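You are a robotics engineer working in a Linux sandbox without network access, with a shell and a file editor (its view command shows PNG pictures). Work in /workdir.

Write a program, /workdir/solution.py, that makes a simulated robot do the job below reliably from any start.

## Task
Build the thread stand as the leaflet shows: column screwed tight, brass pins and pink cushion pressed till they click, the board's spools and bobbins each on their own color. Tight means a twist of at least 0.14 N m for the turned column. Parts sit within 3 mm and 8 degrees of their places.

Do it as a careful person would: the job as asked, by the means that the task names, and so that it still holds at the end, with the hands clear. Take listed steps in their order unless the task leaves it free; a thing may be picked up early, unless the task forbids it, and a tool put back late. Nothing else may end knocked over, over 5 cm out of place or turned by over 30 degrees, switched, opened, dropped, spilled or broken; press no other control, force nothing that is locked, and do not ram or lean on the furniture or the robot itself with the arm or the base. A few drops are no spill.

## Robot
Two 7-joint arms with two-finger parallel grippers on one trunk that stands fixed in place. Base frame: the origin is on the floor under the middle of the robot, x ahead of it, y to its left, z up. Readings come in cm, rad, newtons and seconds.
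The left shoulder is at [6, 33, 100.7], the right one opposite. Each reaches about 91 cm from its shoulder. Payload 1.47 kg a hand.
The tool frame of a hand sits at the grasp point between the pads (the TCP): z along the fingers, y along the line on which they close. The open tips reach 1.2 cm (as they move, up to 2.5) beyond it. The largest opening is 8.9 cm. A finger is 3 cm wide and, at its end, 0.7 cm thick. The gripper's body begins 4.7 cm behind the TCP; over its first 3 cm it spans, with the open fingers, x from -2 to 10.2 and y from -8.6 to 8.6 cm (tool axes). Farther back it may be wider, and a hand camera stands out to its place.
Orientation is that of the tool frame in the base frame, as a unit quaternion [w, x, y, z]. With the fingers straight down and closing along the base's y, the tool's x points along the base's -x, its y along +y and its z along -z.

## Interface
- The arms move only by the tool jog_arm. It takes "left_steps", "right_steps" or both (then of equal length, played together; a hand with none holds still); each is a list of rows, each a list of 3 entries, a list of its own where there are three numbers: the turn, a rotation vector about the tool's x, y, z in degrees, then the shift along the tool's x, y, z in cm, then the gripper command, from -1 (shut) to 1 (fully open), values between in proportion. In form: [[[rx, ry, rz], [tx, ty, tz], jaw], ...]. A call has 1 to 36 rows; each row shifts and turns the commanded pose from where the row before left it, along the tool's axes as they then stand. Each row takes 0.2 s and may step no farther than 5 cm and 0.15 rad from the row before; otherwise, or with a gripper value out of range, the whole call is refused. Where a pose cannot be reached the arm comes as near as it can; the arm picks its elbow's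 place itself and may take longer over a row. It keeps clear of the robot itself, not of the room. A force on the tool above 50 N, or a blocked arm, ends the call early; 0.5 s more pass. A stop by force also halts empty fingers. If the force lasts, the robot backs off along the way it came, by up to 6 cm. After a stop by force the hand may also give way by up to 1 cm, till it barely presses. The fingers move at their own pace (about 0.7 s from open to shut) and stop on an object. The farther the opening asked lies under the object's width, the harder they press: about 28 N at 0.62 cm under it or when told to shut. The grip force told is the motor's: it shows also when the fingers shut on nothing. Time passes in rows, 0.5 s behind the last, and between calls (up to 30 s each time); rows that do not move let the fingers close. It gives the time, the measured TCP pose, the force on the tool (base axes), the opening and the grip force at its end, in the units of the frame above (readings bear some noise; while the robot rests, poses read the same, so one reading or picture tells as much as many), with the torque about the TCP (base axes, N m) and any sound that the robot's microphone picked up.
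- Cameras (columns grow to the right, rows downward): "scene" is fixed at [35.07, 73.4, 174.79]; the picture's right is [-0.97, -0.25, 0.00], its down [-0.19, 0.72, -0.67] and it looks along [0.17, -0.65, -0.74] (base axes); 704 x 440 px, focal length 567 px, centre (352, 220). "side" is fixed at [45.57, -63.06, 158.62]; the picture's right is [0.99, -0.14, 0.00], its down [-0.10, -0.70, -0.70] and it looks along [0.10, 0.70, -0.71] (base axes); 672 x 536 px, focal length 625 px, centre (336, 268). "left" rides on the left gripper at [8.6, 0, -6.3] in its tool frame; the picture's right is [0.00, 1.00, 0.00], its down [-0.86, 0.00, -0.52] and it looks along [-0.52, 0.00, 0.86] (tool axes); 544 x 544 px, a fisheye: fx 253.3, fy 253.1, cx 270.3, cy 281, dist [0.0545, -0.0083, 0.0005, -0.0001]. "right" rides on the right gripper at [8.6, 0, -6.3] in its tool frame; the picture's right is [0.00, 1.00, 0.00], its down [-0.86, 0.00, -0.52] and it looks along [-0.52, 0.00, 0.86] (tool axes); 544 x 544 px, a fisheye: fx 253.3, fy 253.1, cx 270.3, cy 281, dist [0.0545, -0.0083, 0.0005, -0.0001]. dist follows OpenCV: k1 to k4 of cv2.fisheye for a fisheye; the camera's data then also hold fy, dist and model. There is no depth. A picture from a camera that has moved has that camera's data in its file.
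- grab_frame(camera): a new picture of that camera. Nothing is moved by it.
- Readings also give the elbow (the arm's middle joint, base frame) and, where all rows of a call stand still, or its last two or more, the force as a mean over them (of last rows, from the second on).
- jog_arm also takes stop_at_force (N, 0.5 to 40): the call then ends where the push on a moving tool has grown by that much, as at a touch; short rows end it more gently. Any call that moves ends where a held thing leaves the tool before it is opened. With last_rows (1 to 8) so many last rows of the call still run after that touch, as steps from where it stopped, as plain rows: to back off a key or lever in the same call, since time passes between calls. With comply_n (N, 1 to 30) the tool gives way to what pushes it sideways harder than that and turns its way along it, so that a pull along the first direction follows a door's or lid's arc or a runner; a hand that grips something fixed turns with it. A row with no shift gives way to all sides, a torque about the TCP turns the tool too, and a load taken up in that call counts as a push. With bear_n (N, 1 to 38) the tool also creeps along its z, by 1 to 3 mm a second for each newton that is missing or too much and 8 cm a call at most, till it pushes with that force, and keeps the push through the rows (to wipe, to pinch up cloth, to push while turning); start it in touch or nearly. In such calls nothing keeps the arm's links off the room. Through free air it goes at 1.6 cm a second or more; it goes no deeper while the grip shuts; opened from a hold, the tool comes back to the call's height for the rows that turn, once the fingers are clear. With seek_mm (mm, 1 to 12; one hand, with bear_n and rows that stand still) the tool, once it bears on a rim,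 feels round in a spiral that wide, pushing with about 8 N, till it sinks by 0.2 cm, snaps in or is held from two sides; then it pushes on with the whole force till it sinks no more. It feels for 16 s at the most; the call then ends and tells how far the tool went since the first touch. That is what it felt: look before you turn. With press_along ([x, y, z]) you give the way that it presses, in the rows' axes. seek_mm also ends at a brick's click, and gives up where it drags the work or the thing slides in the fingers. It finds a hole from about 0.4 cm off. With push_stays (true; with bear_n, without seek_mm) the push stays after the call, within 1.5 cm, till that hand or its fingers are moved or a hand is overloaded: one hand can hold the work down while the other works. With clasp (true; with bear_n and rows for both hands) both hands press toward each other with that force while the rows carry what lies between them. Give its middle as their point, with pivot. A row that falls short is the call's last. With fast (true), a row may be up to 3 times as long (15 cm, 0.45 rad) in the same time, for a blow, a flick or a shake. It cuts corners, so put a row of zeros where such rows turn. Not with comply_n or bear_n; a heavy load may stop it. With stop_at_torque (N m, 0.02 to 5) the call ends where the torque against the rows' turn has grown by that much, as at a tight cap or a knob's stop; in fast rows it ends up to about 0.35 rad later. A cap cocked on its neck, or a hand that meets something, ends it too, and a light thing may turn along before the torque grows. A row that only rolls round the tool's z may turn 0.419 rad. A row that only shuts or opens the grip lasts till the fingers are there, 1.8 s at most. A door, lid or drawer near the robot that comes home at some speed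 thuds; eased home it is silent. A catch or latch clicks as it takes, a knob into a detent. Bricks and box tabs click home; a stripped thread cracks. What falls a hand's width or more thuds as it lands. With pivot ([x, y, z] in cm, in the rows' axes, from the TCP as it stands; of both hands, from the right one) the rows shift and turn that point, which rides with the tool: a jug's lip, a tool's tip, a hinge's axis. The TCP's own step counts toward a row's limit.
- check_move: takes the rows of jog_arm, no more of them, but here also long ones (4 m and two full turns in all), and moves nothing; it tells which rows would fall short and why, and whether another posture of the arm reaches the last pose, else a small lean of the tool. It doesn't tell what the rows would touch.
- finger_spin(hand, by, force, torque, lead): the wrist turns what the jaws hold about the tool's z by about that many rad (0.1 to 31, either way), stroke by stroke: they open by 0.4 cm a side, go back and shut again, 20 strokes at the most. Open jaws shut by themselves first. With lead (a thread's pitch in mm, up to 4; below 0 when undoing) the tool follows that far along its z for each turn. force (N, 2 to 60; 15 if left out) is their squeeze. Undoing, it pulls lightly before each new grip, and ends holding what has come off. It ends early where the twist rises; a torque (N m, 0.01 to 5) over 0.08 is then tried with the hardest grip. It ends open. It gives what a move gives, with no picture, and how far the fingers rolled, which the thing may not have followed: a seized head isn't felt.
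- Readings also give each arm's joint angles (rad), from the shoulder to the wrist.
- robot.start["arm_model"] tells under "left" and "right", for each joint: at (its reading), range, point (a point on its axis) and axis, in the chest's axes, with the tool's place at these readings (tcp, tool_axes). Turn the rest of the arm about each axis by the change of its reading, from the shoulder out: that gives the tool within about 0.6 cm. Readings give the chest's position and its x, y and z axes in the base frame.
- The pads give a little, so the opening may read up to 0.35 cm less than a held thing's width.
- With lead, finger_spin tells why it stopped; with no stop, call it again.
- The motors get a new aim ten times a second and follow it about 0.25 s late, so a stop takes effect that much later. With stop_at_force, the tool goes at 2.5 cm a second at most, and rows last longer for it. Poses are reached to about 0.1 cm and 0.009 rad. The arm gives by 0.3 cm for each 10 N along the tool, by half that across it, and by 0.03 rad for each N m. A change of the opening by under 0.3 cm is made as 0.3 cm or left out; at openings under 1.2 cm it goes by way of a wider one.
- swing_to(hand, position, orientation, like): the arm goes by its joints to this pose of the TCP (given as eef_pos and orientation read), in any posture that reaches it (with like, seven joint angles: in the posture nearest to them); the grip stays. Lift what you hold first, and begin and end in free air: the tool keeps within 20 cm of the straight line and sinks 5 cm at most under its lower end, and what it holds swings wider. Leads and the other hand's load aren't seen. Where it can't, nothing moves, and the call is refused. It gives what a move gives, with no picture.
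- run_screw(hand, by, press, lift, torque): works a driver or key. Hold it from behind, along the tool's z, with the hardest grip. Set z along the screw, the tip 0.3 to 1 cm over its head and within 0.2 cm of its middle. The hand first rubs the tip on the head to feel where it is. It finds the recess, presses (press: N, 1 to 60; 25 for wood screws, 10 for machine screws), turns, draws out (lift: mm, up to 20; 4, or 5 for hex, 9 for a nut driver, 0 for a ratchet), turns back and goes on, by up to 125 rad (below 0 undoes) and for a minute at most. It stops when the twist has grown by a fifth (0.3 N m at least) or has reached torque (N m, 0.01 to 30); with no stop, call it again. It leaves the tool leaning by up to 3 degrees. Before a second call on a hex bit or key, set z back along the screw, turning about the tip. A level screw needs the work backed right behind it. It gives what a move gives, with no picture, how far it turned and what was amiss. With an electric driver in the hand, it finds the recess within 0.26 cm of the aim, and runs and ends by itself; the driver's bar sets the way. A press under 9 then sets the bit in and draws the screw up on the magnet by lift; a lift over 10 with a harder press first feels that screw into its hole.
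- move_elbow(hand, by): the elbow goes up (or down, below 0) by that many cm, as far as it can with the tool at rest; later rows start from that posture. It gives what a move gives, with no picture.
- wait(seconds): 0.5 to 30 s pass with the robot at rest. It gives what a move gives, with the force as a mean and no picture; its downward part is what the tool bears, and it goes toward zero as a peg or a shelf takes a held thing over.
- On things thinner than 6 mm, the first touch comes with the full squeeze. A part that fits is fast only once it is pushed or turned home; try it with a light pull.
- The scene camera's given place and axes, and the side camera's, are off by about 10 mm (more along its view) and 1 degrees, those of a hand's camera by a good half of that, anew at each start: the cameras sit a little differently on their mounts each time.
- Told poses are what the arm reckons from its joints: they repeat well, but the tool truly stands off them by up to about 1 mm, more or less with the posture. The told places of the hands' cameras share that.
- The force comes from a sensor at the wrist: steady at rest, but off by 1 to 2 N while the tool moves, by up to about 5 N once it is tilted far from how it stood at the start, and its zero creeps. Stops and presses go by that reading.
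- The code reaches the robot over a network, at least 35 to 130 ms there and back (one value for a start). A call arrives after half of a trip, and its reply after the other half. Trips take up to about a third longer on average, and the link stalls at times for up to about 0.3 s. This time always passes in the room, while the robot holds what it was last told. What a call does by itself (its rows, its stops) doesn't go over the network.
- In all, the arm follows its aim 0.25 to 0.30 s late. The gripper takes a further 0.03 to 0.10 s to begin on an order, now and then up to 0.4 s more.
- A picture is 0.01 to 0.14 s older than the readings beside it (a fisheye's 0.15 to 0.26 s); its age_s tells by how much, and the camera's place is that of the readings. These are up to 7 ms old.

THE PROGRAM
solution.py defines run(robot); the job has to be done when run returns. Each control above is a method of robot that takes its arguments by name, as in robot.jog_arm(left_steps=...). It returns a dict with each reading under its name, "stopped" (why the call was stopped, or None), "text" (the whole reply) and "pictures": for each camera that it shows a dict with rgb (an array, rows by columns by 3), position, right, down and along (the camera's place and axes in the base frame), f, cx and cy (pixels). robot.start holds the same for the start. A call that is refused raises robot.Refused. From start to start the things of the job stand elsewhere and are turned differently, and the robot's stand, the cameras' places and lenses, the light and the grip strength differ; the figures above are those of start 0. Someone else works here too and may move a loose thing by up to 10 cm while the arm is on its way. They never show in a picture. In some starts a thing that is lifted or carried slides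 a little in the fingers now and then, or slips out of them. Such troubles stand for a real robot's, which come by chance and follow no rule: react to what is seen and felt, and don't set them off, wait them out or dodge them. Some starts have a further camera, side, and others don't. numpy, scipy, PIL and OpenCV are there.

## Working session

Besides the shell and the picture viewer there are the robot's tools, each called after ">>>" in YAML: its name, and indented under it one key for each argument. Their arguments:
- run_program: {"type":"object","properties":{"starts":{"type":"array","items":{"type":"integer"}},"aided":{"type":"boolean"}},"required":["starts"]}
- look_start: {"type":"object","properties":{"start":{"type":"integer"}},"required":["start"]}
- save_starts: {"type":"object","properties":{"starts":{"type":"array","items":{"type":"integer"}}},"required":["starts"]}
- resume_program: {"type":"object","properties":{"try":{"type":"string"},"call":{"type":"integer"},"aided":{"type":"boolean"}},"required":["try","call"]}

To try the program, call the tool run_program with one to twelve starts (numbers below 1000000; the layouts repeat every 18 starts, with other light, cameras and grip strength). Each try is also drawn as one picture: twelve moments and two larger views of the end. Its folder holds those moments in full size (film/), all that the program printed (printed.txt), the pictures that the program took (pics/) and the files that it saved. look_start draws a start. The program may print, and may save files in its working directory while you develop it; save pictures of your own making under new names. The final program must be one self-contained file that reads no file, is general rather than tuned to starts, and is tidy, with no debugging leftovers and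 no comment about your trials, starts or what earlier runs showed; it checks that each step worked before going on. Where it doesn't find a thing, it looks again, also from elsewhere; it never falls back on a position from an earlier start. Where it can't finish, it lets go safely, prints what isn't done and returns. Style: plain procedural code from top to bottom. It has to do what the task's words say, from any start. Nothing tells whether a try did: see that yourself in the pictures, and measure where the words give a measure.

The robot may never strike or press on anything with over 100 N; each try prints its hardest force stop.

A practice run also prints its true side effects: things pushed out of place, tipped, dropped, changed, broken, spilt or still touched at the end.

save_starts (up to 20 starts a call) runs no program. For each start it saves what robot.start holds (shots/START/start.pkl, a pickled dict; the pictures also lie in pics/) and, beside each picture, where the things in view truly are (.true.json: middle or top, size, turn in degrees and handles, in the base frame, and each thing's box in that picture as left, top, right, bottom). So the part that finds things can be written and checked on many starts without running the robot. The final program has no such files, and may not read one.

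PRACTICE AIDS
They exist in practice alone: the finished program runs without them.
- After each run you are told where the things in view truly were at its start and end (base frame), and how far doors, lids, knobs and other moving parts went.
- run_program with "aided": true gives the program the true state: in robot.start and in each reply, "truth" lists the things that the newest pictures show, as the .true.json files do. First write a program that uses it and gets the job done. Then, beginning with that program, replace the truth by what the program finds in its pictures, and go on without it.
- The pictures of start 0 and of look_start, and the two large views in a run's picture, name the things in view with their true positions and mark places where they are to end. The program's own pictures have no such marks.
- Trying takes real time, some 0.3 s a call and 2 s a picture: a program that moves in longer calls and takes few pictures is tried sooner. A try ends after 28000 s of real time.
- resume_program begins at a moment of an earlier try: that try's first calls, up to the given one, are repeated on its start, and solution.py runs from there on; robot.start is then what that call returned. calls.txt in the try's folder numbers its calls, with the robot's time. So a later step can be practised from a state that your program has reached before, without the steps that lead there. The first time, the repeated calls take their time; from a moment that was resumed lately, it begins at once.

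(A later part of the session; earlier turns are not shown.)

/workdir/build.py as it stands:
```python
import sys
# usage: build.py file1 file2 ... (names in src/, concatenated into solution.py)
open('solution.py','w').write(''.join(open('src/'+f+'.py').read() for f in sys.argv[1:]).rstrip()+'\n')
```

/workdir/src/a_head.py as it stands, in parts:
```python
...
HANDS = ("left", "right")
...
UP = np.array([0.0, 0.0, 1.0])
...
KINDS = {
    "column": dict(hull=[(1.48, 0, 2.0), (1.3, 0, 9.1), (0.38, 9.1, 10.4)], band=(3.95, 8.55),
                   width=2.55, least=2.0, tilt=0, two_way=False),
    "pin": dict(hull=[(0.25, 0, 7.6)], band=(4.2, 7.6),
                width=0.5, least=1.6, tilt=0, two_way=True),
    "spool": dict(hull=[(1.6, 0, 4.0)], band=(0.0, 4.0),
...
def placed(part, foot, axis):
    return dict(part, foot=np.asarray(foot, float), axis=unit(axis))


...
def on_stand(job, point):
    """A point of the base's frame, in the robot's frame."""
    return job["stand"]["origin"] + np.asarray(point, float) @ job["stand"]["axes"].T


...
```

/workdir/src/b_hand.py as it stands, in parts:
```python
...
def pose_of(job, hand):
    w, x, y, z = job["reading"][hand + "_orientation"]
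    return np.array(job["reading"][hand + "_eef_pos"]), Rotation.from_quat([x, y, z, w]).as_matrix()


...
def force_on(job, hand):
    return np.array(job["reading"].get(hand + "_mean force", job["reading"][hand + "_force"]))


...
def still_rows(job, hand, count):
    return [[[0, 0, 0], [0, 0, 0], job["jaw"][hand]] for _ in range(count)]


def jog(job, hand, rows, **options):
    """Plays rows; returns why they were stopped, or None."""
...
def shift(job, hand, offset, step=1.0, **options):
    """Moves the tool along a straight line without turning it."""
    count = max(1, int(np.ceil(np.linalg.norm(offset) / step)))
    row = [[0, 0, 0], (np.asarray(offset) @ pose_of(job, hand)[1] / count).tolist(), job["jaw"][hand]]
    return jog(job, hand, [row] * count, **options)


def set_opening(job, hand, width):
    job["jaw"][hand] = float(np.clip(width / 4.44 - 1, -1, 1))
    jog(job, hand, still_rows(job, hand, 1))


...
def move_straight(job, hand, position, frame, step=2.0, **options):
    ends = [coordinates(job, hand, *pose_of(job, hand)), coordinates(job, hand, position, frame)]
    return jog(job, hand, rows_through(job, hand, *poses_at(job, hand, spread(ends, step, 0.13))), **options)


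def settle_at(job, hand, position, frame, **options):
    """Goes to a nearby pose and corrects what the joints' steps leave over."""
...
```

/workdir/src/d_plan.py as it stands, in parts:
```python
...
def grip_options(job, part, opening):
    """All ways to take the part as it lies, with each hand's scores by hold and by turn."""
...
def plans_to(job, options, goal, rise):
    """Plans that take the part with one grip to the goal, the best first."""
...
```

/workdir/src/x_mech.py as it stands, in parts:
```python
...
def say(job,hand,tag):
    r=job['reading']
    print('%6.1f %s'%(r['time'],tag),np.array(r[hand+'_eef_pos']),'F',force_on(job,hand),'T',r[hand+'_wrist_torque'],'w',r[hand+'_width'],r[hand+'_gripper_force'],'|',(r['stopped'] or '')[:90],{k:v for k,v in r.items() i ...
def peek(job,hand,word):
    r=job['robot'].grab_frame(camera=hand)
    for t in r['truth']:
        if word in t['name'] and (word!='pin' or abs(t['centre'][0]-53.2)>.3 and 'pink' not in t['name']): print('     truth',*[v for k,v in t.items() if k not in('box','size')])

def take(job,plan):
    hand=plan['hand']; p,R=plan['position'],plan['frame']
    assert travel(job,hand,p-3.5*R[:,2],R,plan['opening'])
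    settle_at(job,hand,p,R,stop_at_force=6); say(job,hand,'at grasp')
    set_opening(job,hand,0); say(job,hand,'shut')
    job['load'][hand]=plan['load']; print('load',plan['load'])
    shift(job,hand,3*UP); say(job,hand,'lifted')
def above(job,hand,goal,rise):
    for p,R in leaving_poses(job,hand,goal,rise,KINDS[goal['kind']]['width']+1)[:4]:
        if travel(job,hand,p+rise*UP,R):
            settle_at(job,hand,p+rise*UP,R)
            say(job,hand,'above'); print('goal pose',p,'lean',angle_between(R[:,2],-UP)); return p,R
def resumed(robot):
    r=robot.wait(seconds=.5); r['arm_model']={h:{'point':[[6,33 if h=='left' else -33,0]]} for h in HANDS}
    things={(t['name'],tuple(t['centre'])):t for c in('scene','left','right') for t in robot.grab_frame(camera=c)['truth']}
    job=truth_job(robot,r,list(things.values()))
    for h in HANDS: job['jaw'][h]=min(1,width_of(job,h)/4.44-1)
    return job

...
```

>>> resume_program:
  try: "007_start17"
  call: 37
  aided: true

```text
start 17: the program ran to its end; ended at 260 s after 95 calls; force stops 0; side effects: none; picture: runs/010_start17/film.png
truly, at the start (base frame, cm): green wooden spool middle [49.4, 21.7, 88.9], turned 48.0 degrees; green plastic bobbin middle [60.3, 16.5, 87.5], turned -157.0 degrees; red wooden spool middle [73.7, 24.5, 88.0], turned 45.0 degrees; red plastic bobbin middle [47.5, -14.2, 86.9], turned 86.0 degrees; blue wooden spool middle [64.9, 29.0, 88.9], turned -25.0 degrees; blue plastic bobbin middle [73.5, 30.6, 86.6], turned 18.0 degrees; yellow wooden spool middle [45.9, 2.7, 87.5], turned -90.0 degrees; yellow plastic bobbin middle [60.5, 23.7, 87.5], turned 80.0 degrees; cushion collar middle [48.0, -21.5, 87.4], turned -1.0 degrees; turned column middle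 [64.4, 11.2, 88.3], turned -22.0 degrees; brass pin middle [53.2, -13.5, 90.7], turned -90.0 degrees; brass pin middle [53.2, -18.3, 90.7], turned -90.0 degrees; brass pin middle [53.2, -23.1, 90.7], turned -90.0 degrees; brass pin middle [53.2, -27.9, 90.7], turned -90.0 degrees; pink cushion top middle [60.5, -23.8, 88.9], turned 43.0 degrees; thread stand base middle [59.0, -1.0, 88.5], turned -90.0 degrees
truly, at the end (base frame, cm): green wooden spool middle [49.4, 21.7, 88.9], turned 48.0 degrees; green plastic bobbin middle [60.3, 16.5, 87.5], turned -157.0 degrees; red wooden spool middle [73.7, 24.5, 88.0], turned 45.0 degrees; red plastic bobbin middle [47.5, -14.2, 86.9], turned 86.0 degrees; blue wooden spool middle [64.9, 29.0, 88.9], turned -25.0 degrees; blue plastic bobbin middle [73.5, 30.6, 86.6], turned 18.0 degrees; yellow wooden spool middle [45.9, 2.7, 87.5], turned -90.0 degrees; yellow plastic bobbin middle [60.5, 23.7, 87.5], turned 80.0 degrees; cushion collar middle [48.0, -21.5, 87.4], turned -1.0 degrees; turned column middle [59.0, -1.0, 94.0], turned 16.0 degrees; brass pin middle [63.0, 3.1, 91.5], turned -73.0 degrees; brass pin middle [54.8, 3.1, 91.5], turned -100.0 degrees; brass pin middle [66.0, -5.2, 89.1], turned -103.0 degrees; brass pin middle [55.0, -5.1, 91.5], turned -67.0 degrees; pink cushion top middle [60.5, -23.8, 88.9], turned 43.0 degrees; thread stand base middle [59.0, -1.0, 88.5], turned -89.0 degrees
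brass pin [63.4, -4.9, 92.7] -106.0 7 [88.8, 96.5]
 235.7 opened [63.5  -4.94 94.88] F [ 0.16 -0.32 -0.25] T [0.02, 0.05, 0.01] w 1.82 0.0 |  {}
     truth brass pin [63.1, 3.2, 91.5] -73.0 0 [87.7, 95.3]
     truth brass pin [54.9, 3.1, 91.5] -100.0 0 [87.7, 95.3]
     truth brass pin [66.0, -5.2, 89.1] -103.0 102 [87.9, 90.2]
 237.9 back [ 63.09  -4.82 100.3 ] F [-0.1 -0.1  0.1] T [0.01, -0.01, 0.0] w 1.82 0.0 |  {}
 244.0 at grasp [ 53.16 -27.91  94.45] F [ 0.3  0.  -0.4] T [-0.02, 0.05, 0.02] w 1.82 0.1 |  {}
 245.0 shut [ 53.15 -27.89  94.45] F [ 0.3   0.06 -0.37] T [-0.02, 0.05, 0.02] w 0.49 26.3 |  {}
load {'kind': 'pin', 'axis': array([ 0.,  0., -1.]), 'foot': array([0.  , 0.  , 7.54]), 'id': 13}
 246.2 lifted [ 53.18 -27.9   97.47] F [ 0.2 -0.3 -0.7] T [0.04, 0.04, 0.01] w 0.49 26.3 |  {}
 250.4 above [54.9  -5.09 97.08] F [ 0.2 -0.1 -0.3] T [-0.01, 0.05, 0.01] w 0.49 26.2 |  {}
goal pose [54.9  -5.1  95.24] lean 0.0
     truth brass pin [63.1, 3.2, 91.5] -73.0 0 [87.7, 95.3]
     truth brass pin [54.9, 3.1, 91.5] -100.0 0 [87.7, 95.3]
     truth brass pin [66.0, -5.2, 89.1] -103.0 102 [87.9, 90.2]
     truth brass pin [54.9, -5.1, 93.3] -67.0 0 [89.5, 97.1]
 252.3 down [54.88 -5.15 95.95] F [ 0.2  0.3 -2.5] T [-0.02, 0.02, 0.01] w 0.49 26.5 | stopped in row 6 (right hand): the force on the tool changed by as much as was asked; the  {}
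     truth brass pin [63.0, 3.2, 91.5] -73.0 0 [87.7, 95.3]
     truth brass pin [54.8, 3.1, 91.5] -100.0 0 [87.7, 95.3]
     truth brass pin [66.0, -5.2, 89.1] -104.0 103 [87.9, 90.3]
     truth brass pin [54.9, -5.1, 92.2] -67.0 0 [88.4, 96.0]
 253.9 bear 8 [55.05 -5.04 95.76] F [-0.74 -0.65  5.21] T [-0.01, 0.03, 0.01] w 0.49 26.2 |  {}
 255.5 bear 14 [55.11 -5.   95.25] F [ 0.06 -0.59  9.26] T [-0.02, -0.05, 0.02] w 0.49 25.7 |  {'heard': 'snap'}
     truth brass pin [63.0, 3.1, 91.5] -73.0 0 [87.7, 95.3]
     truth brass pin [54.8, 3.1, 91.5] -100.0 0 [87.7, 95.3]
     truth brass pin [66.0, -5.2, 89.1] -103.0 102 [87.9, 90.2]
     truth brass pin [55.1, -5.0, 91.5] -67.0 3 [87.7, 95.3]
 256.9 opened [55.12 -5.   95.27] F [-0.22 -0.22 -0.32] T [0.0, -0.01, 0.01] w 1.82 0.1 |  {}
     truth brass pin [63.0, 3.1, 91.5] -73.0 0 [87.7, 95.3]
     truth brass pin [54.8, 3.1, 91.5] -100.0 0 [87.7, 95.3]
     truth brass pin [66.0, -5.2, 89.1] -103.0 102 [87.9, 90.2]
     truth brass pin [55.0, -5.1, 91.5] -67.0 2 [87.7, 95.3]
 259.9 back [ 54.97  -5.09 100.33] F [ 0.1 -0.2 -0.5] T [0.01, 0.01, 0.01] w 1.82 0.1 |  {}
```

```bash
cd /workdir && cat runs/010*/printed.txt | cut -c1-230 | head -60
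```

```text
 137.0 at grasp [ 53.02 -13.5   94.24] F [ 0.2 -0.2 -0.1] T [0.02, 0.04, 0.02] w 1.75 0.1 |  {}
 138.1 shut [ 52.91 -13.53  94.23] F [ 0.06 -0.27 -0.17] T [0.03, 0.03, 0.03] w 0.49 26.6 |  {}
load {'kind': 'pin', 'axis': array([ 0.26,  0.  , -0.97]), 'foot': array([-1.72,  0.  ,  7.15]), 'id': 10}
 139.3 lifted [ 52.92 -13.5   97.32] F [ 0.1 -0.2 -0.6] T [0.01, -0.01, 0.01] w 0.49 26.3 |  {}
 146.3 above [62.98  2.99 96.88] F [ 0.2 -0.3 -0.5] T [0.04, 0.01, 0.02] w 0.49 26.3 |  {}
goal pose [62.94  3.01 95.06] lean 14.999999999999996
     truth brass pin [63.2, 3.1, 93.3] -75.0 0 [89.5, 97.1]
 147.8 down [62.96  2.98 96.27] F [-0.2 -0.5  0.2] T [0.02, -0.01, 0.01] w 0.49 26.2 | stopped in row 4 (right hand): the force on the tool changed by as much as was asked; the  {}
     truth brass pin [63.2, 3.1, 92.7] -75.0 0 [88.9, 96.5]
 152.1 seek [62.73  2.86 95.55] F [-0.82 -0.27  5.66] T [-0.01, -0.02, 0.01] w 0.49 26.2 | stopped in row 2 (right hand): it sank and bears again, or is held from two sides; the com {'the right tool went since the first touch': [-
     truth brass pin [63.0, 3.1, 92.0] -73.0 2 [88.2, 95.8]
 153.7 bear 8 [62.76  2.88 95.53] F [-1.99 -1.12  6.26] T [-0.12, 0.14, 0.0] w 0.49 26.1 |  {}
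 155.3 bear 14 [62.83  2.97 95.03] F [-1.37 -0.99  9.57] T [-0.01, 0.08, 0.01] w 0.49 25.7 |  {'heard': 'snap'}
     truth brass pin [63.1, 3.1, 91.5] -73.0 1 [87.7, 95.3]
 156.7 opened [62.82  2.96 95.02] F [ 0.3  -0.14  0.19] T [-0.02, 0.06, 0.0] w 1.82 0.1 |  {}
     truth brass pin [63.1, 3.1, 91.5] -73.0 1 [87.7, 95.3]
 158.7 back [61.88  2.36 99.92] F [ 0.2 -0.4 -0.2] T [0.05, 0.02, 0.02] w 1.82 0.0 |  {}
 164.4 at grasp [ 53.19 -18.28  94.45] F [-0.1  0.  -0.1] T [0.0, 0.0, 0.0] w 1.82 0.1 |  {}
 165.5 shut [ 53.2  -18.27  94.45] F [ 0.06 -0.03 -0.2 ] T [0.0, 0.03, 0.01] w 0.49 26.8 |  {}
load {'kind': 'pin', 'axis': array([ 0.,  0., -1.]), 'foot': array([0.  , 0.  , 7.54]), 'id': 11}
 166.7 lifted [ 53.16 -18.28  97.44] F [-0.4 -0.3 -0.5] T [0.03, -0.04, 0.01] w 0.49 26.2 |  {}
 170.9 above [55.04  3.14 96.98] F [ 0.   0.1 -0.5] T [-0.03, 0.01, 0.01] w 0.49 26.0 |  {}
goal pose [55.05  3.1  95.24] lean 0.0
     truth brass pin [63.1, 3.1, 91.5] -73.0 1 [87.7, 95.3]
     truth brass pin [55.0, 3.2, 93.2] -105.0 0 [89.4, 97.0]
 172.5 down [55.01  3.12 96.33] F [-0.2 -0.1 -0.4] T [0.0, -0.02, 0.02] w 0.49 26.6 | stopped in row 5 (right hand): the force on the tool changed by as much as was asked; the  {}
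     truth brass pin [63.1, 3.1, 91.5] -73.0 1 [87.7, 95.3]
     truth brass pin [55.0, 3.2, 92.6] -105.0 1 [88.8, 96.4]
 187.3 seek [54.66  2.93 95.32] F [ 0.1  -0.36  6.84] T [0.04, 0.05, 0.02] w 0.49 26.8 | stopped in row 2 (right hand): it sank and bears again, or is held from two sides; the com {'the right tool went since the first touch': [-0.
     truth brass pin [63.1, 3.1, 91.5] -73.0 0 [87.7, 95.3]
     truth brass pin [54.7, 3.0, 91.7] -100.0 3 [87.9, 95.5]
 188.9 bear 8 [54.72  2.97 95.29] F [-1.14 -0.98  6.17] T [-0.06, 0.13, 0.01] w 0.49 25.8 |  {}
 190.5 bear 14 [54.9   2.96 95.07] F [-1.33 -0.95 11.28] T [-0.14, 0.06, 0.02] w 0.49 26.4 |  {'heard': 'snap'}
     truth brass pin [63.1, 3.1, 91.5] -73.0 0 [87.7, 95.3]
     truth brass pin [54.9, 3.0, 91.5] -100.0 1 [87.7, 95.3]
 191.9 opened [54.89  2.94 95.05] F [-0.01  0.37 -0.03] T [-0.05, 0.02, 0.02] w 1.82 0.0 |  {}
     truth brass pin [63.1, 3.1, 91.5] -73.0 0 [87.7, 95.3]
     truth brass pin [54.9, 3.0, 91.5] -100.0 1 [87.7, 95.3]
 194.0 back [ 55.09   3.14 100.2 ] F [ 0.1  0.  -0.6] T [0.0, 0.03, 0.01] w 1.82 0.1 |  {}
 201.3 at grasp [ 53.23 -23.09  94.53] F [ 0.3 -0.3 -0.2] T [0.02, 0.05, 0.01] w 1.82 0.0 |  {}
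 202.3 shut [ 53.22 -23.11  94.51] F [ 0.35 -0.03 -0.25] T [-0.02, 0.03, 0.02] w 0.49 25.9 |  {}
load {'kind': 'pin', 'axis': array([ 0.,  0., -1.]), 'foot': array([0.  , 0.  , 7.54]), 'id': 12}
 203.4 lifted [ 53.18 -23.12  97.51] F [-0.1 -0.2 -0.5] T [0.03, -0.01, 0.01] w 0.49 26.5 |  {}
 209.2 above [63.08 -4.88 96.99] F [ 0.  -0.1 -0.2] T [0.01, 0.01, 0.02] w 0.49 26.0 |  {}
goal pose [63.1  -4.85 95.24] lean 0.0
     truth brass pin [63.1, 3.1, 91.5] -73.0 0 [87.7, 95.3]
     truth brass pin [54.9, 3.0, 91.5] -100.0 1 [87.7, 95.3]
     truth brass pin [63.0, -4.8, 93.1] -105.0 1 [89.3, 96.9]
 210.7 down [63.1  -4.9  96.55] F [0.3 0.  0.2] T [-0.03, 0.05, 0.01] w 0.49 26.3 | stopped in row 4 (right hand): the force on the tool changed by as much as was asked; the  {}
     truth brass pin [63.1, 3.1, 91.5] -73.0 0 [87.7, 95.3]
     truth brass pin [54.9, 3.0, 91.5] -100.0 1 [87.7, 95.3]
     truth brass pin [63.1, -4.9, 92.7] -105.0 1 [88.9, 96.5]
 227.9 seek [63.15 -4.91 96.31] F [ 0.14 -0.09  7.24] T [-0.21, -0.02, 0.02] w 0.49 26.1 |  {'the right tool went since the first touch': [0.02, -0.04, -0.24]}
     truth brass pin [63.1, 3.1, 91.5] -73.0 0 [87.7, 95.3]
     truth brass pin [54.9, 3.0, 91.5] -100.0 0 [87.7, 95.3]
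     truth brass pin [63.1, -4.9, 92.7] -103.0 2 [88.9, 96.5]
 229.5 bear 8 [63.13 -4.89 96.31] F [ 1.34 -2.6   7.62] T [-0.19, -0.02, 0.02] w 0.49 26.2 |  {}
 231.1 bear 14 [63.18 -4.88 96.29] F [ 0.   -3.27 12.27] T [-0.2, 0.08, 0.02] w 0.49 26.4 |  {}
 232.7 bear 20 [63.32 -4.9  96.12] F [ 0.67 -3.57 16.85] T [-0.25, 0.08, 0.02] w 0.49 26.3 |  {}
 234.2 bear 28 [63.44 -4.94 94.93] F [ 1.98 -3.7  18.96] T [-0.24, -0.01, 0.03] w 0.49 26.5 |  {}
```

```bash
cd /workdir && tail -1 runs/010*/calls.txt
python - <<'E'
s=open('src/x_mech.py').read()
s=s[:s.index("def run")]+'''
def taps(job,hand,p,R,offsets,depth=.7):
    out=[]
    for o in offsets:
        q=p+np.array([o[0],o[1],0.])
        settle_at(job,hand,q+.5*UP,R)
        a=pose_of(job,hand)[0]-p
        st=shift(job,hand,-(depth+.5)*UP,step=.2,stop_at_force=2.5)
        b=pose_of(job,hand)[0]-p
        print('  tap',a[:2],b,'STOP' if st else 'in',force_on(job,hand))
        shift(job,hand,(.5-b[2])*UP,step=.5)
OFF=[(x,0) for x in(-.3,-.2,-.1,0,.1,.2,.3)]+[(0,y) for y in(-.3,-.2,-.1,.1,.2,.3)]
def run(robot):
    job=resumed(robot)
    settle_at(job,'right',np.array([54,-6,106.]),pose_of(job,'right')[1],step=4); settle_at(job,'right',np.array([40,-40,108.]),pose_of(job,'right')[1],step=4)
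    settle_at(job,'left',np.array([50,30,106.]),pose_of(job,'left')[1],step=4)
    for kind,z,top in(('spool',0,6.4),('bobbin',4,6.4)):
        part=[p for p in job['parts'] if p['kind']==kind and p['colour']=='yellow' and kind=='bobbin' or p['kind']==kind and kind=='spool' and p['colour']=='green'][0]
        goal=placed(part,on_stand(job,(-4.1,4.1,z)),UP)
        plan=[p for p in plans_to(job,grip_options(job,part,KINDS[kind]['width']+1.2),goal,top-z+.8) if p['hand']=='left'][0]; hand=plan['hand']
        take(job,plan)
        p,R=above(job,hand,goal,top-z+.8); peek(job,hand,kind[:0]+part['colour'])
        taps(job,hand,p+(top-z)*UP,R,OFF); peek(job,hand,part['colour'])
        settle_at(job,hand,p+(top-z+.5)*UP,R)
        move_straight(job,hand,p-.3*UP,R,step=.3,stop_at_force=3); say(job,hand,'down')
        if pose_of(job,hand)[0][2]>p[2]+1:
            jog(job,hand,still_rows(job,hand,2),bear_n=5,seek_mm=3,press_along=(-UP@R).tolist()); say(job,hand,'seek')
        peek(job,hand,part['colour'])
        set_opening(job,hand,plan['opening']); job['load'][hand]=None; part.update(goal); peek(job,hand,part['colour'])
        settle_at(job,hand,p+8*UP,R)
'''
open('src/x_mech.py','w').write(s)
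E
python build.py a_head b_hand d_plan x_truth x_mech
```

```text
132 259.9 s jog_arm
```

>>> resume_program:
  try: "010_start17"
  call: 132
  aided: true

```text
start 17: the program ran to its end; ended at 406 s after 125 calls; force stops 0; side effects: none; picture: runs/011_start17/film.png
truly, at the start (base frame, cm): green wooden spool middle [49.4, 21.7, 88.9], turned 48.0 degrees; green plastic bobbin middle [60.3, 16.5, 87.5], turned -157.0 degrees; red wooden spool middle [73.7, 24.5, 88.0], turned 45.0 degrees; red plastic bobbin middle [47.5, -14.2, 86.9], turned 86.0 degrees; blue wooden spool middle [64.9, 29.0, 88.9], turned -25.0 degrees; blue plastic bobbin middle [73.5, 30.6, 86.6], turned 18.0 degrees; yellow wooden spool middle [45.9, 2.7, 87.5], turned -90.0 degrees; yellow plastic bobbin middle [60.5, 23.7, 87.5], turned 80.0 degrees; cushion collar middle [48.0, -21.5, 87.4], turned -1.0 degrees; turned column middle [64.4, 11.2, 88.3], turned -22.0 degrees; brass pin middle [53.2, -13.5, 90.7], turned -90.0 degrees; brass pin middle [53.2, -18.3, 90.7], turned -90.0 degrees; brass pin middle [53.2, -23.1, 90.7], turned -90.0 degrees; brass pin middle [53.2, -27.9, 90.7], turned -90.0 degrees; pink cushion top middle [60.5, -23.8, 88.9], turned 43.0 degrees; thread stand base middle [59.0, -1.0, 88.5], turned -90.0 degrees
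truly, at the end (base frame, cm): green wooden spool middle [64.7, 19.6, 88.9], turned 55.0 degrees; green plastic bobbin middle [60.3, 16.5, 87.5], turned -157.0 degrees; red wooden spool middle [73.7, 24.5, 88.0], turned 45.0 degrees; red plastic bobbin middle [47.5, -14.2, 86.9], turned 86.0 degrees; blue wooden spool middle [64.9, 29.0, 88.9], turned -25.0 degrees; blue plastic bobbin middle [73.5, 30.6, 86.6], turned 18.0 degrees; yellow wooden spool middle [45.9, 2.7, 87.5], turned -90.0 degrees; yellow plastic bobbin middle [64.7, 19.6, 91.5], turned 84.0 degrees; cushion collar middle [48.0, -21.5, 87.4], turned -1.0 degrees; turned column middle [59.0, -1.0, 94.0], turned 16.0 degrees; brass pin middle [63.0, 3.1, 91.5], turned -73.0 degrees; brass pin middle [54.8, 3.1, 91.5], turned -100.0 degrees; brass pin middle [66.0, -5.2, 89.1], turned -103.0 degrees; brass pin middle [55.0, -5.1, 91.5], turned -67.0 degrees; pink cushion top middle [60.5, -23.8, 88.9], turned 43.0 degrees; leather strap blank middle [80.0, 19.0, 86.1], turned -94.0 degrees
 [-0.1  0.   0.2]
     truth green wooden spool [64.7, 19.9, 97.9] 48.0 0 [95.8, 99.9]
     truth green plastic bobbin [60.3, 16.5, 87.5] -157.0 0 [86.9, 88.1]
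 336.7 down [64.74 19.66 92.78] F [ 0.1 -0.2  0.1] T [0.02, 0.02, 0.01] w 3.17 27.4 |  {}
     truth green wooden spool [64.7, 19.6, 90.6] 48.0 0 [88.6, 92.6]
     truth green plastic bobbin [60.3, 16.5, 87.5] -157.0 0 [86.9, 88.1]
     truth green wooden spool [64.7, 19.6, 88.9] 55.0 0 [86.9, 90.9]
     truth green plastic bobbin [60.3, 16.5, 87.5] -157.0 0 [86.9, 88.1]
 343.6 at grasp [60.54 23.7  89.8 ] F [-0.1 -0.2  0.5] T [0.03, -0.01, 0.0] w 3.23 0.0 |  {}
 345.0 shut [60.54 23.71 89.79] F [-0.05 -0.22  0.39] T [0.03, 0.0, 0.0] w 2.05 27.9 |  {}
load {'kind': 'bobbin', 'axis': array([ 0.,  0., -1.]), 'foot': array([0.  , 0.  , 2.89]), 'id': 7, 'colour': 'yellow'}
 346.2 lifted [60.47 23.71 92.83] F [ 0.1 -0.2  0.2] T [0.04, 0.02, 0.0] w 2.05 27.4 |  {}
 349.0 above [64.7  19.63 98.97] F [-0.2 -0.4  0.4] T [0.06, -0.02, 0.0] w 2.05 27.8 |  {}
goal pose [64.7  19.7  95.79] lean 0.0
     truth yellow wooden spool [45.9, 2.7, 87.5] -90.0 90 [86.0, 89.0]
     truth yellow plastic bobbin [64.6, 19.6, 96.7] 80.0 0 [96.1, 97.3]
  tap [-0.31  0.05] [-0.32  0.02 -0.76] in [ 0.  -0.3  0.6]
  tap [-0.18  0.07] [-0.17  0.06 -0.76] in [ 0.  -0.2  0.6]
  tap [-0.11 -0.05] [-0.12 -0.09 -0.75] in [ 0.  -0.4  0.7]
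  tap [-0.01  0.06] [ 0.    0.07 -0.75] in [-0.1 -0.2  0.6]
  tap [ 0.1  -0.01] [ 0.15  0.   -0.76] in [-0.1 -0.3  0.6]
  tap [ 0.14 -0.02] [ 0.19  0.01 -0.71] in [ 0.  -0.3  0.7]
  tap [0.29 0.05] [ 0.3   0.03 -0.74] in [-0.2 -0.4  0.6]
  tap [-0.04 -0.31] [-0.01 -0.34 -0.82] in [ 0.2 -0.3  0.6]
  tap [-0.07 -0.19] [-0.03 -0.2  -0.72] in [ 0.1 -0.5  0.2]
  tap [-0.03 -0.1 ] [-0.03 -0.09 -0.78] in [-0.1 -0.5  0.7]
  tap [-0.03  0.07] [-0.01  0.06 -0.77] in [ 0.3 -0.5  0.7]
  tap [-0.04  0.19] [-0.02  0.2  -0.74] in [ 0.2 -0.3  0.7]
  tap [-0.04  0.3 ] [-0.01  0.31 -0.69] in [ 0.2 -0.3  0.8]
     truth yellow wooden spool [45.9, 2.7, 87.5] -90.0 90 [86.0, 89.0]
     truth yellow plastic bobbin [64.6, 20.0, 96.5] 80.0 0 [95.9, 97.1]
 403.2 down [64.76 19.71 95.52] F [ 0.1 -0.4  0.5] T [0.05, 0.02, -0.01] w 2.05 28.1 |  {}
     truth yellow wooden spool [45.9, 2.7, 87.5] -90.0 90 [86.0, 89.0]
     truth yellow plastic bobbin [64.7, 19.7, 93.3] 80.0 0 [92.7, 93.8]
     truth yellow wooden spool [45.9, 2.7, 87.5] -90.0 90 [86.0, 89.0]
     truth yellow plastic bobbin [64.7, 19.6, 91.5] 84.0 0 [90.9, 92.1]
```

```bash
cd /workdir && cat runs/011*/printed.txt | cut -c1-230 | head -50
```

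```text
 272.0 at grasp [49.37 21.66 91.04] F [ 0.  -0.3  0.2] T [0.03, 0.01, 0.01] w 4.29 0.1 |  {}
 273.5 shut [49.37 21.66 91.06] F [ 0.07 -0.33  0.18] T [0.05, 0.03, 0.01] w 3.17 27.6 |  {}
load {'kind': 'spool', 'axis': array([ 0.,  0., -1.]), 'foot': array([0.  , 0.  , 4.18]), 'id': 0, 'colour': 'green'}
 274.7 lifted [49.41 21.69 94.09] F [-0.1 -0.4 -0.1] T [0.06, -0.01, 0.01] w 3.17 27.9 |  {}
 279.8 above [ 64.74  19.72 100.31] F [ 0.1 -0.3  0. ] T [0.03, 0.03, 0.0] w 3.17 27.8 |  {}
goal pose [64.7  19.7  93.08] lean 0.0
     truth green wooden spool [64.7, 19.7, 98.1] 48.0 1 [96.1, 100.2]
     truth green plastic bobbin [60.3, 16.5, 87.5] -157.0 0 [86.9, 88.1]
  tap [-0.35  0.01] [-0.36  0.03 -0.71] in [0.  0.  0.1]
  tap [-0.24  0.02] [-0.18  0.01 -0.75] in [-0.2 -0.2  0.2]
  tap [-0.11  0.01] [-0.11 -0.06 -0.71] in [ 0.  -0.1  0.2]
  tap [-0.02 -0.04] [-0.01 -0.04 -0.78] in [-0.1 -0.2  0.1]
  tap [0.13 0.07] [ 0.12  0.04 -0.7 ] in [0.1 0.  0.2]
  tap [0.18 0.03] [ 0.17  0.02 -0.7 ] in [ 0.  -0.2  0.1]
  tap [ 0.34 -0.06] [ 0.35 -0.05 -0.73] in [ 0.  -0.2  0.2]
  tap [-0.05 -0.28] [-0.02 -0.29 -0.69] in [ 0.  -0.4  0. ]
  tap [ 0.05 -0.22] [ 0.08 -0.22 -0.71] in [ 0.  -0.3  0.1]
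  tap [-0.06 -0.11] [-0.05 -0.15 -0.66] in [-0.2 -0.4  0. ]
  tap [0.05 0.12] [ 0.03  0.08 -0.72] in [ 0.  -0.1  0.4]
  tap [0.   0.13] [ 0.01  0.13 -0.73] in [ 0.  -0.3  0.2]
  tap [0.03 0.25] [ 0.02  0.27 -0.75] in [-0.1  0.   0.2]
     truth green wooden spool [64.7, 19.9, 97.9] 48.0 0 [95.8, 99.9]
     truth green plastic bobbin [60.3, 16.5, 87.5] -157.0 0 [86.9, 88.1]
 336.7 down [64.74 19.66 92.78] F [ 0.1 -0.2  0.1] T [0.02, 0.02, 0.01] w 3.17 27.4 |  {}
     truth green wooden spool [64.7, 19.6, 90.6] 48.0 0 [88.6, 92.6]
     truth green plastic bobbin [60.3, 16.5, 87.5] -157.0 0 [86.9, 88.1]
     truth green wooden spool [64.7, 19.6, 88.9] 55.0 0 [86.9, 90.9]
     truth green plastic bobbin [60.3, 16.5, 87.5] -157.0 0 [86.9, 88.1]
 343.6 at grasp [60.54 23.7  89.8 ] F [-0.1 -0.2  0.5] T [0.03, -0.01, 0.0] w 3.23 0.0 |  {}
 345.0 shut [60.54 23.71 89.79] F [-0.05 -0.22  0.39] T [0.03, 0.0, 0.0] w 2.05 27.9 |  {}
load {'kind': 'bobbin', 'axis': array([ 0.,  0., -1.]), 'foot': array([0.  , 0.  , 2.89]), 'id': 7, 'colour': 'yellow'}
 346.2 lifted [60.47 23.71 92.83] F [ 0.1 -0.2  0.2] T [0.04, 0.02, 0.0] w 2.05 27.4 |  {}
 349.0 above [64.7  19.63 98.97] F [-0.2 -0.4  0.4] T [0.06, -0.02, 0.0] w 2.05 27.8 |  {}
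goal pose [64.7  19.7  95.79] lean 0.0
     truth yellow wooden spool [45.9, 2.7, 87.5] -90.0 90 [86.0, 89.0]
     truth yellow plastic bobbin [64.6, 19.6, 96.7] 80.0 0 [96.1, 97.3]
  tap [-0.31  0.05] [-0.32  0.02 -0.76] in [ 0.  -0.3  0.6]
  tap [-0.18  0.07] [-0.17  0.06 -0.76] in [ 0.  -0.2  0.6]
  tap [-0.11 -0.05] [-0.12 -0.09 -0.75] in [ 0.  -0.4  0.7]
  tap [-0.01  0.06] [ 0.    0.07 -0.75] in [-0.1 -0.2  0.6]
  tap [ 0.1  -0.01] [ 0.15  0.   -0.76] in [-0.1 -0.3  0.6]
  tap [ 0.14 -0.02] [ 0.19  0.01 -0.71] in [ 0.  -0.3  0.7]
  tap [0.29 0.05] [ 0.3   0.03 -0.74] in [-0.2 -0.4  0.6]
  tap [-0.04 -0.31] [-0.01 -0.34 -0.82] in [ 0.2 -0.3  0.6]
  tap [-0.07 -0.19] [-0.03 -0.2  -0.72] in [ 0.1 -0.5  0.2]
  tap [-0.03 -0.1 ] [-0.03 -0.09 -0.78] in [-0.1 -0.5  0.7]
  tap [-0.03  0.07] [-0.01  0.06 -0.77] in [ 0.3 -0.5  0.7]
  tap [-0.04  0.19] [-0.02  0.2  -0.74] in [ 0.2 -0.3  0.7]
  tap [-0.04  0.3 ] [-0.01  0.31 -0.69] in [ 0.2 -0.3  0.8]
     truth yellow wooden spool [45.9, 2.7, 87.5] -90.0 90 [86.0, 89.0]
```

```bash
cd /workdir && python - <<'E'
s=open('src/x_mech.py').read()
s=s.replace("    for h in HANDS: job['jaw']","    job['stand']['origin']=np.array([59.,-1,88.9])\n    for h in HANDS: job['jaw']")
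s=s.replace("OFF=[(x,0) for x in(-.3,-.2,-.1,0,.1,.2,.3)]+[(0,y) for y in(-.3,-.2,-.1,.1,.2,.3)]","OFF=[(x,0) for x in(-.3,-.2,-.1,0,.1,.2,.3)]+[(0,y) for y in(-.2,-.1,.1,.2)]")
s=s.replace("taps(job,hand,p+(top-z)*UP,R,OFF);","taps(job,hand,p+(top-z)*UP,R,OFF); peek(job,hand,'brass');")
open('src/x_mech.py','w').write(s)
E
python build.py a_head b_hand d_plan x_truth x_mech
```

```text
(no output)
```

>>> resume_program:
  try: "010_start17"
  call: 132
  aided: true

```text
start 17: the program ran to its end; ended at 396 s after 119 calls; force stops 0; side effects: none; picture: runs/012_start17/film.png
truly, at the start (base frame, cm): green wooden spool middle [49.4, 21.7, 88.9], turned 48.0 degrees; green plastic bobbin middle [60.3, 16.5, 87.5], turned -157.0 degrees; red wooden spool middle [73.7, 24.5, 88.0], turned 45.0 degrees; red plastic bobbin middle [47.5, -14.2, 86.9], turned 86.0 degrees; blue wooden spool middle [64.9, 29.0, 88.9], turned -25.0 degrees; blue plastic bobbin middle [73.5, 30.6, 86.6], turned 18.0 degrees; yellow wooden spool middle [45.9, 2.7, 87.5], turned -90.0 degrees; yellow plastic bobbin middle [60.5, 23.7, 87.5], turned 80.0 degrees; cushion collar middle [48.0, -21.5, 87.4], turned -1.0 degrees; turned column middle [64.4, 11.2, 88.3], turned -22.0 degrees; brass pin middle [53.2, -13.5, 90.7], turned -90.0 degrees; brass pin middle [53.2, -18.3, 90.7], turned -90.0 degrees; brass pin middle [53.2, -23.1, 90.7], turned -90.0 degrees; brass pin middle [53.2, -27.9, 90.7], turned -90.0 degrees; pink cushion top middle [60.5, -23.8, 88.9], turned 43.0 degrees; thread stand base middle [59.0, -1.0, 88.5], turned -90.0 degrees
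truly, at the end (base frame, cm): green wooden spool middle [54.9, 3.0, 90.9], turned 34.0 degrees; green plastic bobbin middle [60.3, 16.5, 87.5], turned -157.0 degrees; red wooden spool middle [73.7, 24.5, 88.0], turned 45.0 degrees; red plastic bobbin middle [47.5, -14.2, 86.9], turned 86.0 degrees; blue wooden spool middle [64.9, 29.0, 88.9], turned -25.0 degrees; blue plastic bobbin middle [73.5, 30.6, 86.6], turned 18.0 degrees; yellow wooden spool middle [45.9, 2.7, 87.5], turned -90.0 degrees; yellow plastic bobbin middle [54.9, 3.1, 93.5], turned 58.0 degrees; cushion collar middle [48.0, -21.5, 87.4], turned -1.0 degrees; turned column middle [59.0, -1.0, 94.0], turned 16.0 degrees; brass pin middle [63.0, 3.1, 91.5], turned -73.0 degrees; brass pin middle [54.9, 3.1, 91.5], turned -100.0 degrees; brass pin middle [66.0, -5.2, 89.1], turned -103.0 degrees; brass pin middle [54.9, -5.1, 91.5], turned -67.0 degrees; pink cushion top middle [60.5, -23.8, 88.9], turned 43.0 degrees; thread stand base middle [59.0, -1.0, 88.5], turned -89.0 degrees
hanged by as much as was asked; the  {}
     truth green wooden spool [54.9, 3.0, 90.9] 34.0 0 [88.9, 92.9]
     truth green plastic bobbin [60.3, 16.5, 87.5] -157.0 0 [86.9, 88.1]
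     truth green wooden spool [54.9, 3.0, 90.9] 34.0 0 [88.9, 92.9]
     truth green plastic bobbin [60.3, 16.5, 87.5] -157.0 0 [86.9, 88.1]
 336.7 at grasp [60.48 23.64 89.78] F [ 0.  -0.4  0.4] T [0.06, 0.0, 0.02] w 3.23 0.1 |  {}
 337.6 shut [60.47 23.64 89.77] F [ 0.01 -0.25  0.46] T [0.03, 0.01, 0.0] w 2.05 27.8 |  {}
load {'kind': 'bobbin', 'axis': array([ 0.,  0., -1.]), 'foot': array([0.  , 0.  , 2.89]), 'id': 7, 'colour': 'yellow'}
 338.8 lifted [60.49 23.6  92.76] F [ 0.  -0.3  0.1] T [0.04, 0.02, 0.0] w 2.05 27.7 |  {}
 343.9 above [54.85  3.1  99.  ] F [-0.1 -0.2  0.3] T [0.02, -0.02, 0.0] w 2.05 27.8 |  {}
goal pose [54.9   3.1  95.79] lean 0.0
     truth yellow wooden spool [45.9, 2.7, 87.5] -90.0 90 [86.0, 89.0]
     truth yellow plastic bobbin [54.8, 3.1, 96.7] 57.0 1 [96.1, 97.3]
  tap [-0.23  0.01] [-0.24  0.02 -0.02] STOP [-0.1 -0.1  1. ]
  tap [-0.26 -0.01] [-0.2  -0.04 -0.03] STOP [-0.1 -0.2  1.2]
  tap [-0.06 -0.04] [-0.09 -0.02 -0.63] in [ 0.2 -0.4  0.5]
  tap [ 0.02 -0.05] [ 0.01 -0.03 -0.75] in [ 0.1 -0.3  0.5]
  tap [ 0.11 -0.02] [ 0.1   0.04 -0.69] in [ 0.  -0.4  0.5]
  tap [ 0.14 -0.04] [ 0.15 -0.04 -0.73] in [ 0.  -0.5  0.4]
  tap [ 0.26 -0.03] [ 0.24 -0.02 -0.77] in [ 0.  -0.4  0.6]
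  tap [-0.03 -0.21] [ 0.03 -0.25 -0.03] STOP [-0.1 -0.4  1.1]
  tap [0.06 0.  ] [ 0.05 -0.04 -0.68] in [ 0.2 -0.4  0.7]
  tap [0.05 0.06] [-0.04  0.09 -0.72] in [ 0.1 -0.4  0.7]
  tap [0.03 0.18] [ 0.03  0.18 -0.76] in [ 0.2 -0.5  0.7]
     truth brass pin [63.0, 3.1, 91.5] -73.0 0 [87.7, 95.3]
     truth brass pin [54.9, 3.1, 91.5] -100.0 1 [87.7, 95.3]
     truth brass pin [66.0, -5.2, 89.1] -103.0 102 [87.9, 90.2]
     truth brass pin [54.9, -5.1, 91.5] -67.0 0 [87.7, 95.3]
     truth yellow wooden spool [45.9, 2.7, 87.5] -90.0 90 [86.0, 89.0]
     truth yellow plastic bobbin [54.9, 3.3, 96.5] 57.0 1 [95.9, 97.1]
 392.5 down [54.96  3.08 95.79] F [-0.1 -0.2  1.2] T [0.04, 0.02, 0.0] w 2.05 28.1 | stopped in row 11 (left hand): the force on the tool changed by as much as was asked; the  {}
     truth yellow wooden spool [45.9, 2.7, 87.5] -90.0 90 [86.0, 89.0]
     truth yellow plastic bobbin [54.9, 3.1, 93.5] 57.0 1 [92.9, 94.1]
     truth yellow wooden spool [45.9, 2.7, 87.5] -90.0 90 [86.0, 89.0]
     truth yellow plastic bobbin [54.9, 3.1, 93.5] 58.0 0 [92.9, 94.1]
```

```bash
cd /workdir && cat runs/012*/printed.txt | cut -c1-230 | head -36
```

```text
 274.5 at grasp [49.4  21.74 90.53] F [ 0.2 -0.2  0.1] T [0.01, 0.03, 0.01] w 4.29 0.0 |  {}
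 275.5 shut [49.4  21.74 90.56] F [ 0.1  -0.29  0.24] T [0.02, 0.0, 0.0] w 3.17 27.9 |  {}
load {'kind': 'spool', 'axis': array([ 0.,  0., -1.]), 'foot': array([0.  , 0.  , 3.68]), 'id': 0, 'colour': 'green'}
 276.7 lifted [49.41 21.74 93.53] F [ 0.2 -0.2 -0.2] T [0.01, 0.03, 0.0] w 3.17 28.1 |  {}
 280.9 above [54.94  3.09 99.82] F [ 0.1 -0.3  0. ] T [0.03, 0.01, 0.01] w 3.17 28.2 |  {}
goal pose [54.9   3.1  92.58] lean 0.0
     truth green wooden spool [54.9, 3.0, 98.2] 33.0 0 [96.2, 100.2]
     truth green plastic bobbin [60.3, 16.5, 87.5] -157.0 0 [86.9, 88.1]
  tap [-0.36 -0.02] [-0.29 -0.06 -0.01] STOP [-0.2 -0.1  0.5]
  tap [-0.22  0.03] [-0.3   0.06 -0.74] in [ 0.2 -0.3  0.1]
  tap [-0.04 -0.03] [-0.05 -0.02 -0.65] in [ 0.1 -0.3  0.1]
  tap [ 0.06 -0.01] [ 0.03 -0.01 -0.78] in [ 0.  -0.1  0.2]
  tap [0.12 0.03] [ 0.12  0.   -0.76] in [0.  0.1 0. ]
  tap [ 0.2  -0.01] [ 0.21 -0.02 -0.75] in [-0.1  0.   0.1]
  tap [ 0.29 -0.02] [ 0.29 -0.02 -0.65] in [ 0.  -0.1  0.3]
  tap [-0.04 -0.15] [-0.01 -0.19 -0.72] in [ 0.1 -0.1 -0.1]
  tap [ 0.   -0.06] [ 0.   -0.08 -0.83] in [ 0.  -0.3  0.1]
  tap [-0.03  0.14] [ 0.02  0.1  -0.72] in [ 0.  -0.1  0.1]
  tap [0.01 0.15] [-0.03  0.23 -0.71] in [ 0.  -0.3  0.2]
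     truth brass pin [63.0, 3.1, 91.5] -73.0 0 [87.7, 95.3]
     truth brass pin [54.9, 3.1, 91.5] -100.0 1 [87.7, 95.3]
     truth brass pin [66.0, -5.2, 89.1] -103.0 102 [87.9, 90.2]
     truth brass pin [55.0, -5.1, 91.5] -67.0 1 [87.7, 95.3]
     truth green wooden spool [54.9, 3.3, 97.9] 34.0 0 [95.9, 99.9]
     truth green plastic bobbin [60.3, 16.5, 87.5] -157.0 0 [86.9, 88.1]
 329.3 down [54.94  3.03 92.57] F [-0.1  0.   1. ] T [0.02, 0.01, 0.01] w 3.17 27.7 | stopped in row 25 (left hand): the force on the tool changed by as much as was asked; the  {}
     truth green wooden spool [54.9, 3.0, 90.9] 34.0 0 [88.9, 92.9]
     truth green plastic bobbin [60.3, 16.5, 87.5] -157.0 0 [86.9, 88.1]
     truth green wooden spool [54.9, 3.0, 90.9] 34.0 0 [88.9, 92.9]
     truth green plastic bobbin [60.3, 16.5, 87.5] -157.0 0 [86.9, 88.1]
 336.7 at grasp [60.48 23.64 89.78] F [ 0.  -0.4  0.4] T [0.06, 0.0, 0.02] w 3.23 0.1 |  {}
 337.6 shut [60.47 23.64 89.77] F [ 0.01 -0.25  0.46] T [0.03, 0.01, 0.0] w 2.05 27.8 |  {}
load {'kind': 'bobbin', 'axis': array([ 0.,  0., -1.]), 'foot': array([0.  , 0.  , 2.89]), 'id': 7, 'colour': 'yellow'}
 338.8 lifted [60.49 23.6  92.76] F [ 0.  -0.3  0.1] T [0.04, 0.02, 0.0] w 2.05 27.7 |  {}
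 343.9 above [54.85  3.1  99.  ] F [-0.1 -0.2  0.3] T [0.02, -0.02, 0.0] w 2.05 27.8 |  {}
goal pose [54.9   3.1  95.79] lean 0.0
```

```bash
cd /workdir
python - <<'E'
s=open('src/x_mech.py').read()
s=s[:s.index("def run")]+'''
def run(robot):
    job=resumed(robot)
    settle_at(job,'left',np.array([45,35,108.]),pose_of(job,'left')[1],step=4)
    for kind,z,top in(('collar',9.1,10.3),('cushion',9.5,10.3)):
        part=[p for p in job['parts'] if p['kind']==kind][0]
        goal=placed(part,on_stand(job,(0,0,z)),UP)
        plan=[p for p in plans_to(job,grip_options(job,part,KINDS[kind]['width']+1.2),goal,top-z+.8) if p['hand']=='right'][0]; hand=plan['hand']
        take(job,plan)
        p,R=above(job,hand,goal,top-z+.8); peek(job,hand,kind)
        taps(job,hand,p+(top-z)*UP,R,OFF,.9); peek(job,hand,kind)
        settle_at(job,hand,p+(top-z+.5)*UP,R)
        move_straight(job,hand,p-1.0*UP,R,step=.3,stop_at_force=3); say(job,hand,'down'); peek(job,hand,kind)
        if kind=='cushion':
          for f in (6,10,14,18,22,28,34):
            jog(job,hand,still_rows(job,hand,5),bear_n=f,press_along=(-UP@R).tolist()); say(job,hand,'bear %d'%f)
            if 'heard' in job['reading']: break
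        peek(job,hand,kind)
        set_opening(job,hand,plan['opening']); job['load'][hand]=None; part.update(goal); peek(job,hand,kind)
        settle_at(job,hand,p+6*UP,R); peek(job,hand,kind)
'''
open('src/x_mech.py','w').write(s)
E
python build.py a_head b_hand d_plan x_truth x_mech
```

```text
(no output)
```

>>> resume_program:
  try: "012_start17"
  call: 251
  aided: true

```text
start 17: the program ran to its end; ended at 539 s after 130 calls; force stops 0; side effects: none; picture: runs/013_start17/film.png
truly, at the start (base frame, cm): green wooden spool middle [49.4, 21.7, 88.9], turned 48.0 degrees; green plastic bobbin middle [60.3, 16.5, 87.5], turned -157.0 degrees; red wooden spool middle [73.7, 24.5, 88.0], turned 45.0 degrees; red plastic bobbin middle [47.5, -14.2, 86.9], turned 86.0 degrees; blue wooden spool middle [64.9, 29.0, 88.9], turned -25.0 degrees; blue plastic bobbin middle [73.5, 30.6, 86.6], turned 18.0 degrees; yellow wooden spool middle [45.9, 2.7, 87.5], turned -90.0 degrees; yellow plastic bobbin middle [60.5, 23.7, 87.5], turned 80.0 degrees; cushion collar middle [48.0, -21.5, 87.4], turned -1.0 degrees; turned column middle [64.4, 11.2, 88.3], turned -22.0 degrees; brass pin middle [53.2, -13.5, 90.7], turned -90.0 degrees; brass pin middle [53.2, -18.3, 90.7], turned -90.0 degrees; brass pin middle [53.2, -23.1, 90.7], turned -90.0 degrees; brass pin middle [53.2, -27.9, 90.7], turned -90.0 degrees; pink cushion top middle [60.5, -23.8, 88.9], turned 43.0 degrees; thread stand base middle [59.0, -1.0, 88.5], turned -90.0 degrees
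truly, at the end (base frame, cm): green wooden spool middle [55.0, 3.0, 90.9], turned 34.0 degrees; green plastic bobbin middle [60.3, 16.5, 87.5], turned -157.0 degrees; red wooden spool middle [73.7, 24.5, 88.0], turned 45.0 degrees; red plastic bobbin middle [47.5, -14.2, 86.9], turned 86.0 degrees; blue wooden spool middle [64.9, 29.0, 88.9], turned -25.0 degrees; blue plastic bobbin middle [73.5, 30.6, 86.6], turned 18.0 degrees; yellow wooden spool middle [45.9, 2.7, 87.5], turned -90.0 degrees; yellow plastic bobbin middle [54.9, 3.1, 93.5], turned 58.0 degrees; cushion collar middle [61.4, -1.1, 91.7], turned 70.0 degrees; turned column middle [59.0, -1.0, 94.0], turned 16.0 degrees; brass pin middle [63.1, 3.1, 91.5], turned -73.0 degrees; brass pin middle [54.9, 3.1, 91.5], turned -100.0 degrees; brass pin middle [66.0, -5.2, 89.1], turned -103.0 degrees; brass pin middle [55.0, -5.1, 91.5], turned -67.0 degrees; pink cushion top middle [59.0, -1.0, 100.0], turned 66.0 degrees; thread stand leaflet middle [77.4, -1.0, 100.7], turned -90.0 degrees
nd': 'cushion', 'axis': array([ 0.,  0., -1.]), 'foot': array([0.  , 0.  , 3.82]), 'id': 14}
 470.1 lifted [ 60.47 -23.82  93.75] F [ 0.   0.1 -0.2] T [-0.01, 0.02, 0.02] w 4.69 27.5 |  {}
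 476.3 above [ 59.02  -0.95 103.81] F [-0.1  0.1 -0.4] T [-0.02, 0.0, 0.01] w 4.69 27.6 |  {}
goal pose [ 59.    -1.   102.22] lean 0.0
     truth cushion collar [61.4, -1.2, 91.7] 70.0 84 [87.7, 95.7]
     truth pink cushion top [59.0, -1.0, 102.0] 66.0 0 [99.9, 104.1]
  tap [-0.34  0.  ] [-0.28  0.   -0.01] STOP [-0.5 -0.1  0.4]
  tap [-0.18 -0.03] [-0.13  0.03 -0.16] STOP [0.8 0.  0.1]
  tap [-0.03 -0.01] [-0.01 -0.03 -0.86] in [-0.4 -0.3 -0.4]
  tap [ 0.   -0.01] [-0.02 -0.02 -0.87] in [-0.3 -0.1 -0.5]
  tap [ 0.1  -0.06] [ 0.03 -0.03 -0.11] STOP [-0.2  0.5 -0.2]
  tap [0.14 0.04] [ 0.12  0.05 -0.03] STOP [-0.3 -0.4  0. ]
  tap [ 0.33 -0.05] [ 0.3  -0.08  0.  ] STOP [-0.1 -0.2  0.1]
  tap [ 0.03 -0.21] [ 0.04 -0.2  -0.02] STOP [-0.3 -0.1  0.2]
  tap [-0.08 -0.13] [-0.03 -0.05 -0.16] STOP [ 0.3  0.1 -0.1]
  tap [0.   0.06] [ 0.    0.06 -0.85] in [-0.4 -0.2 -0.6]
  tap [0.06 0.18] [ 0.04  0.2  -0.01] STOP [-0.2 -0.2  0.1]
     truth cushion collar [61.4, -1.2, 91.7] 70.0 84 [87.7, 95.7]
     truth pink cushion top [59.1, -0.8, 101.7] 66.0 0 [99.7, 103.8]
 525.4 down [ 58.96  -0.97 101.93] F [ 0.1 -0.1  0.1] T [-0.01, 0.03, 0.02] w 4.69 27.9 | stopped in row 7 (right hand): the force on the tool changed by as much as was asked; the  {}
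     truth cushion collar [61.4, -1.2, 91.7] 70.0 84 [87.7, 95.7]
     truth pink cushion top [59.0, -1.0, 100.1] 66.0 0 [98.1, 102.2]
 527.0 bear 6 [ 58.93  -0.98 101.92] F [-0.1  -0.41  4.95] T [-0.01, 0.12, 0.03] w 4.69 27.5 |  {}
 528.6 bear 10 [ 58.95  -0.97 101.91] F [-0.95 -0.89  8.76] T [-0.04, 0.17, 0.02] w 4.69 28.3 |  {}
 530.1 bear 14 [ 58.96  -0.97 101.91] F [-2.   -1.57 12.75] T [-0.06, 0.21, 0.02] w 4.69 27.2 |  {}
 531.7 bear 18 [ 58.94  -0.98 101.88] F [-2.23 -1.76 16.26] T [-0.08, 0.14, 0.02] w 4.69 27.8 |  {}
 533.3 bear 22 [ 58.99  -0.96 101.8 ] F [-4.55 -3.59 20.5 ] T [-0.11, 0.29, 0.01] w 4.69 27.6 |  {'heard': 'snap'}
     truth cushion collar [61.4, -1.1, 91.7] 70.0 84 [87.7, 95.7]
     truth pink cushion top [59.0, -1.0, 100.0] 66.0 0 [97.9, 102.0]
     truth cushion collar [61.4, -1.1, 91.7] 70.0 84 [87.7, 95.7]
     truth pink cushion top [59.0, -1.0, 100.0] 66.0 0 [97.9, 102.0]
     truth cushion collar [61.4, -1.1, 91.7] 70.0 84 [87.7, 95.7]
     truth pink cushion top [59.0, -1.0, 100.0] 66.0 0 [97.9, 102.0]
```

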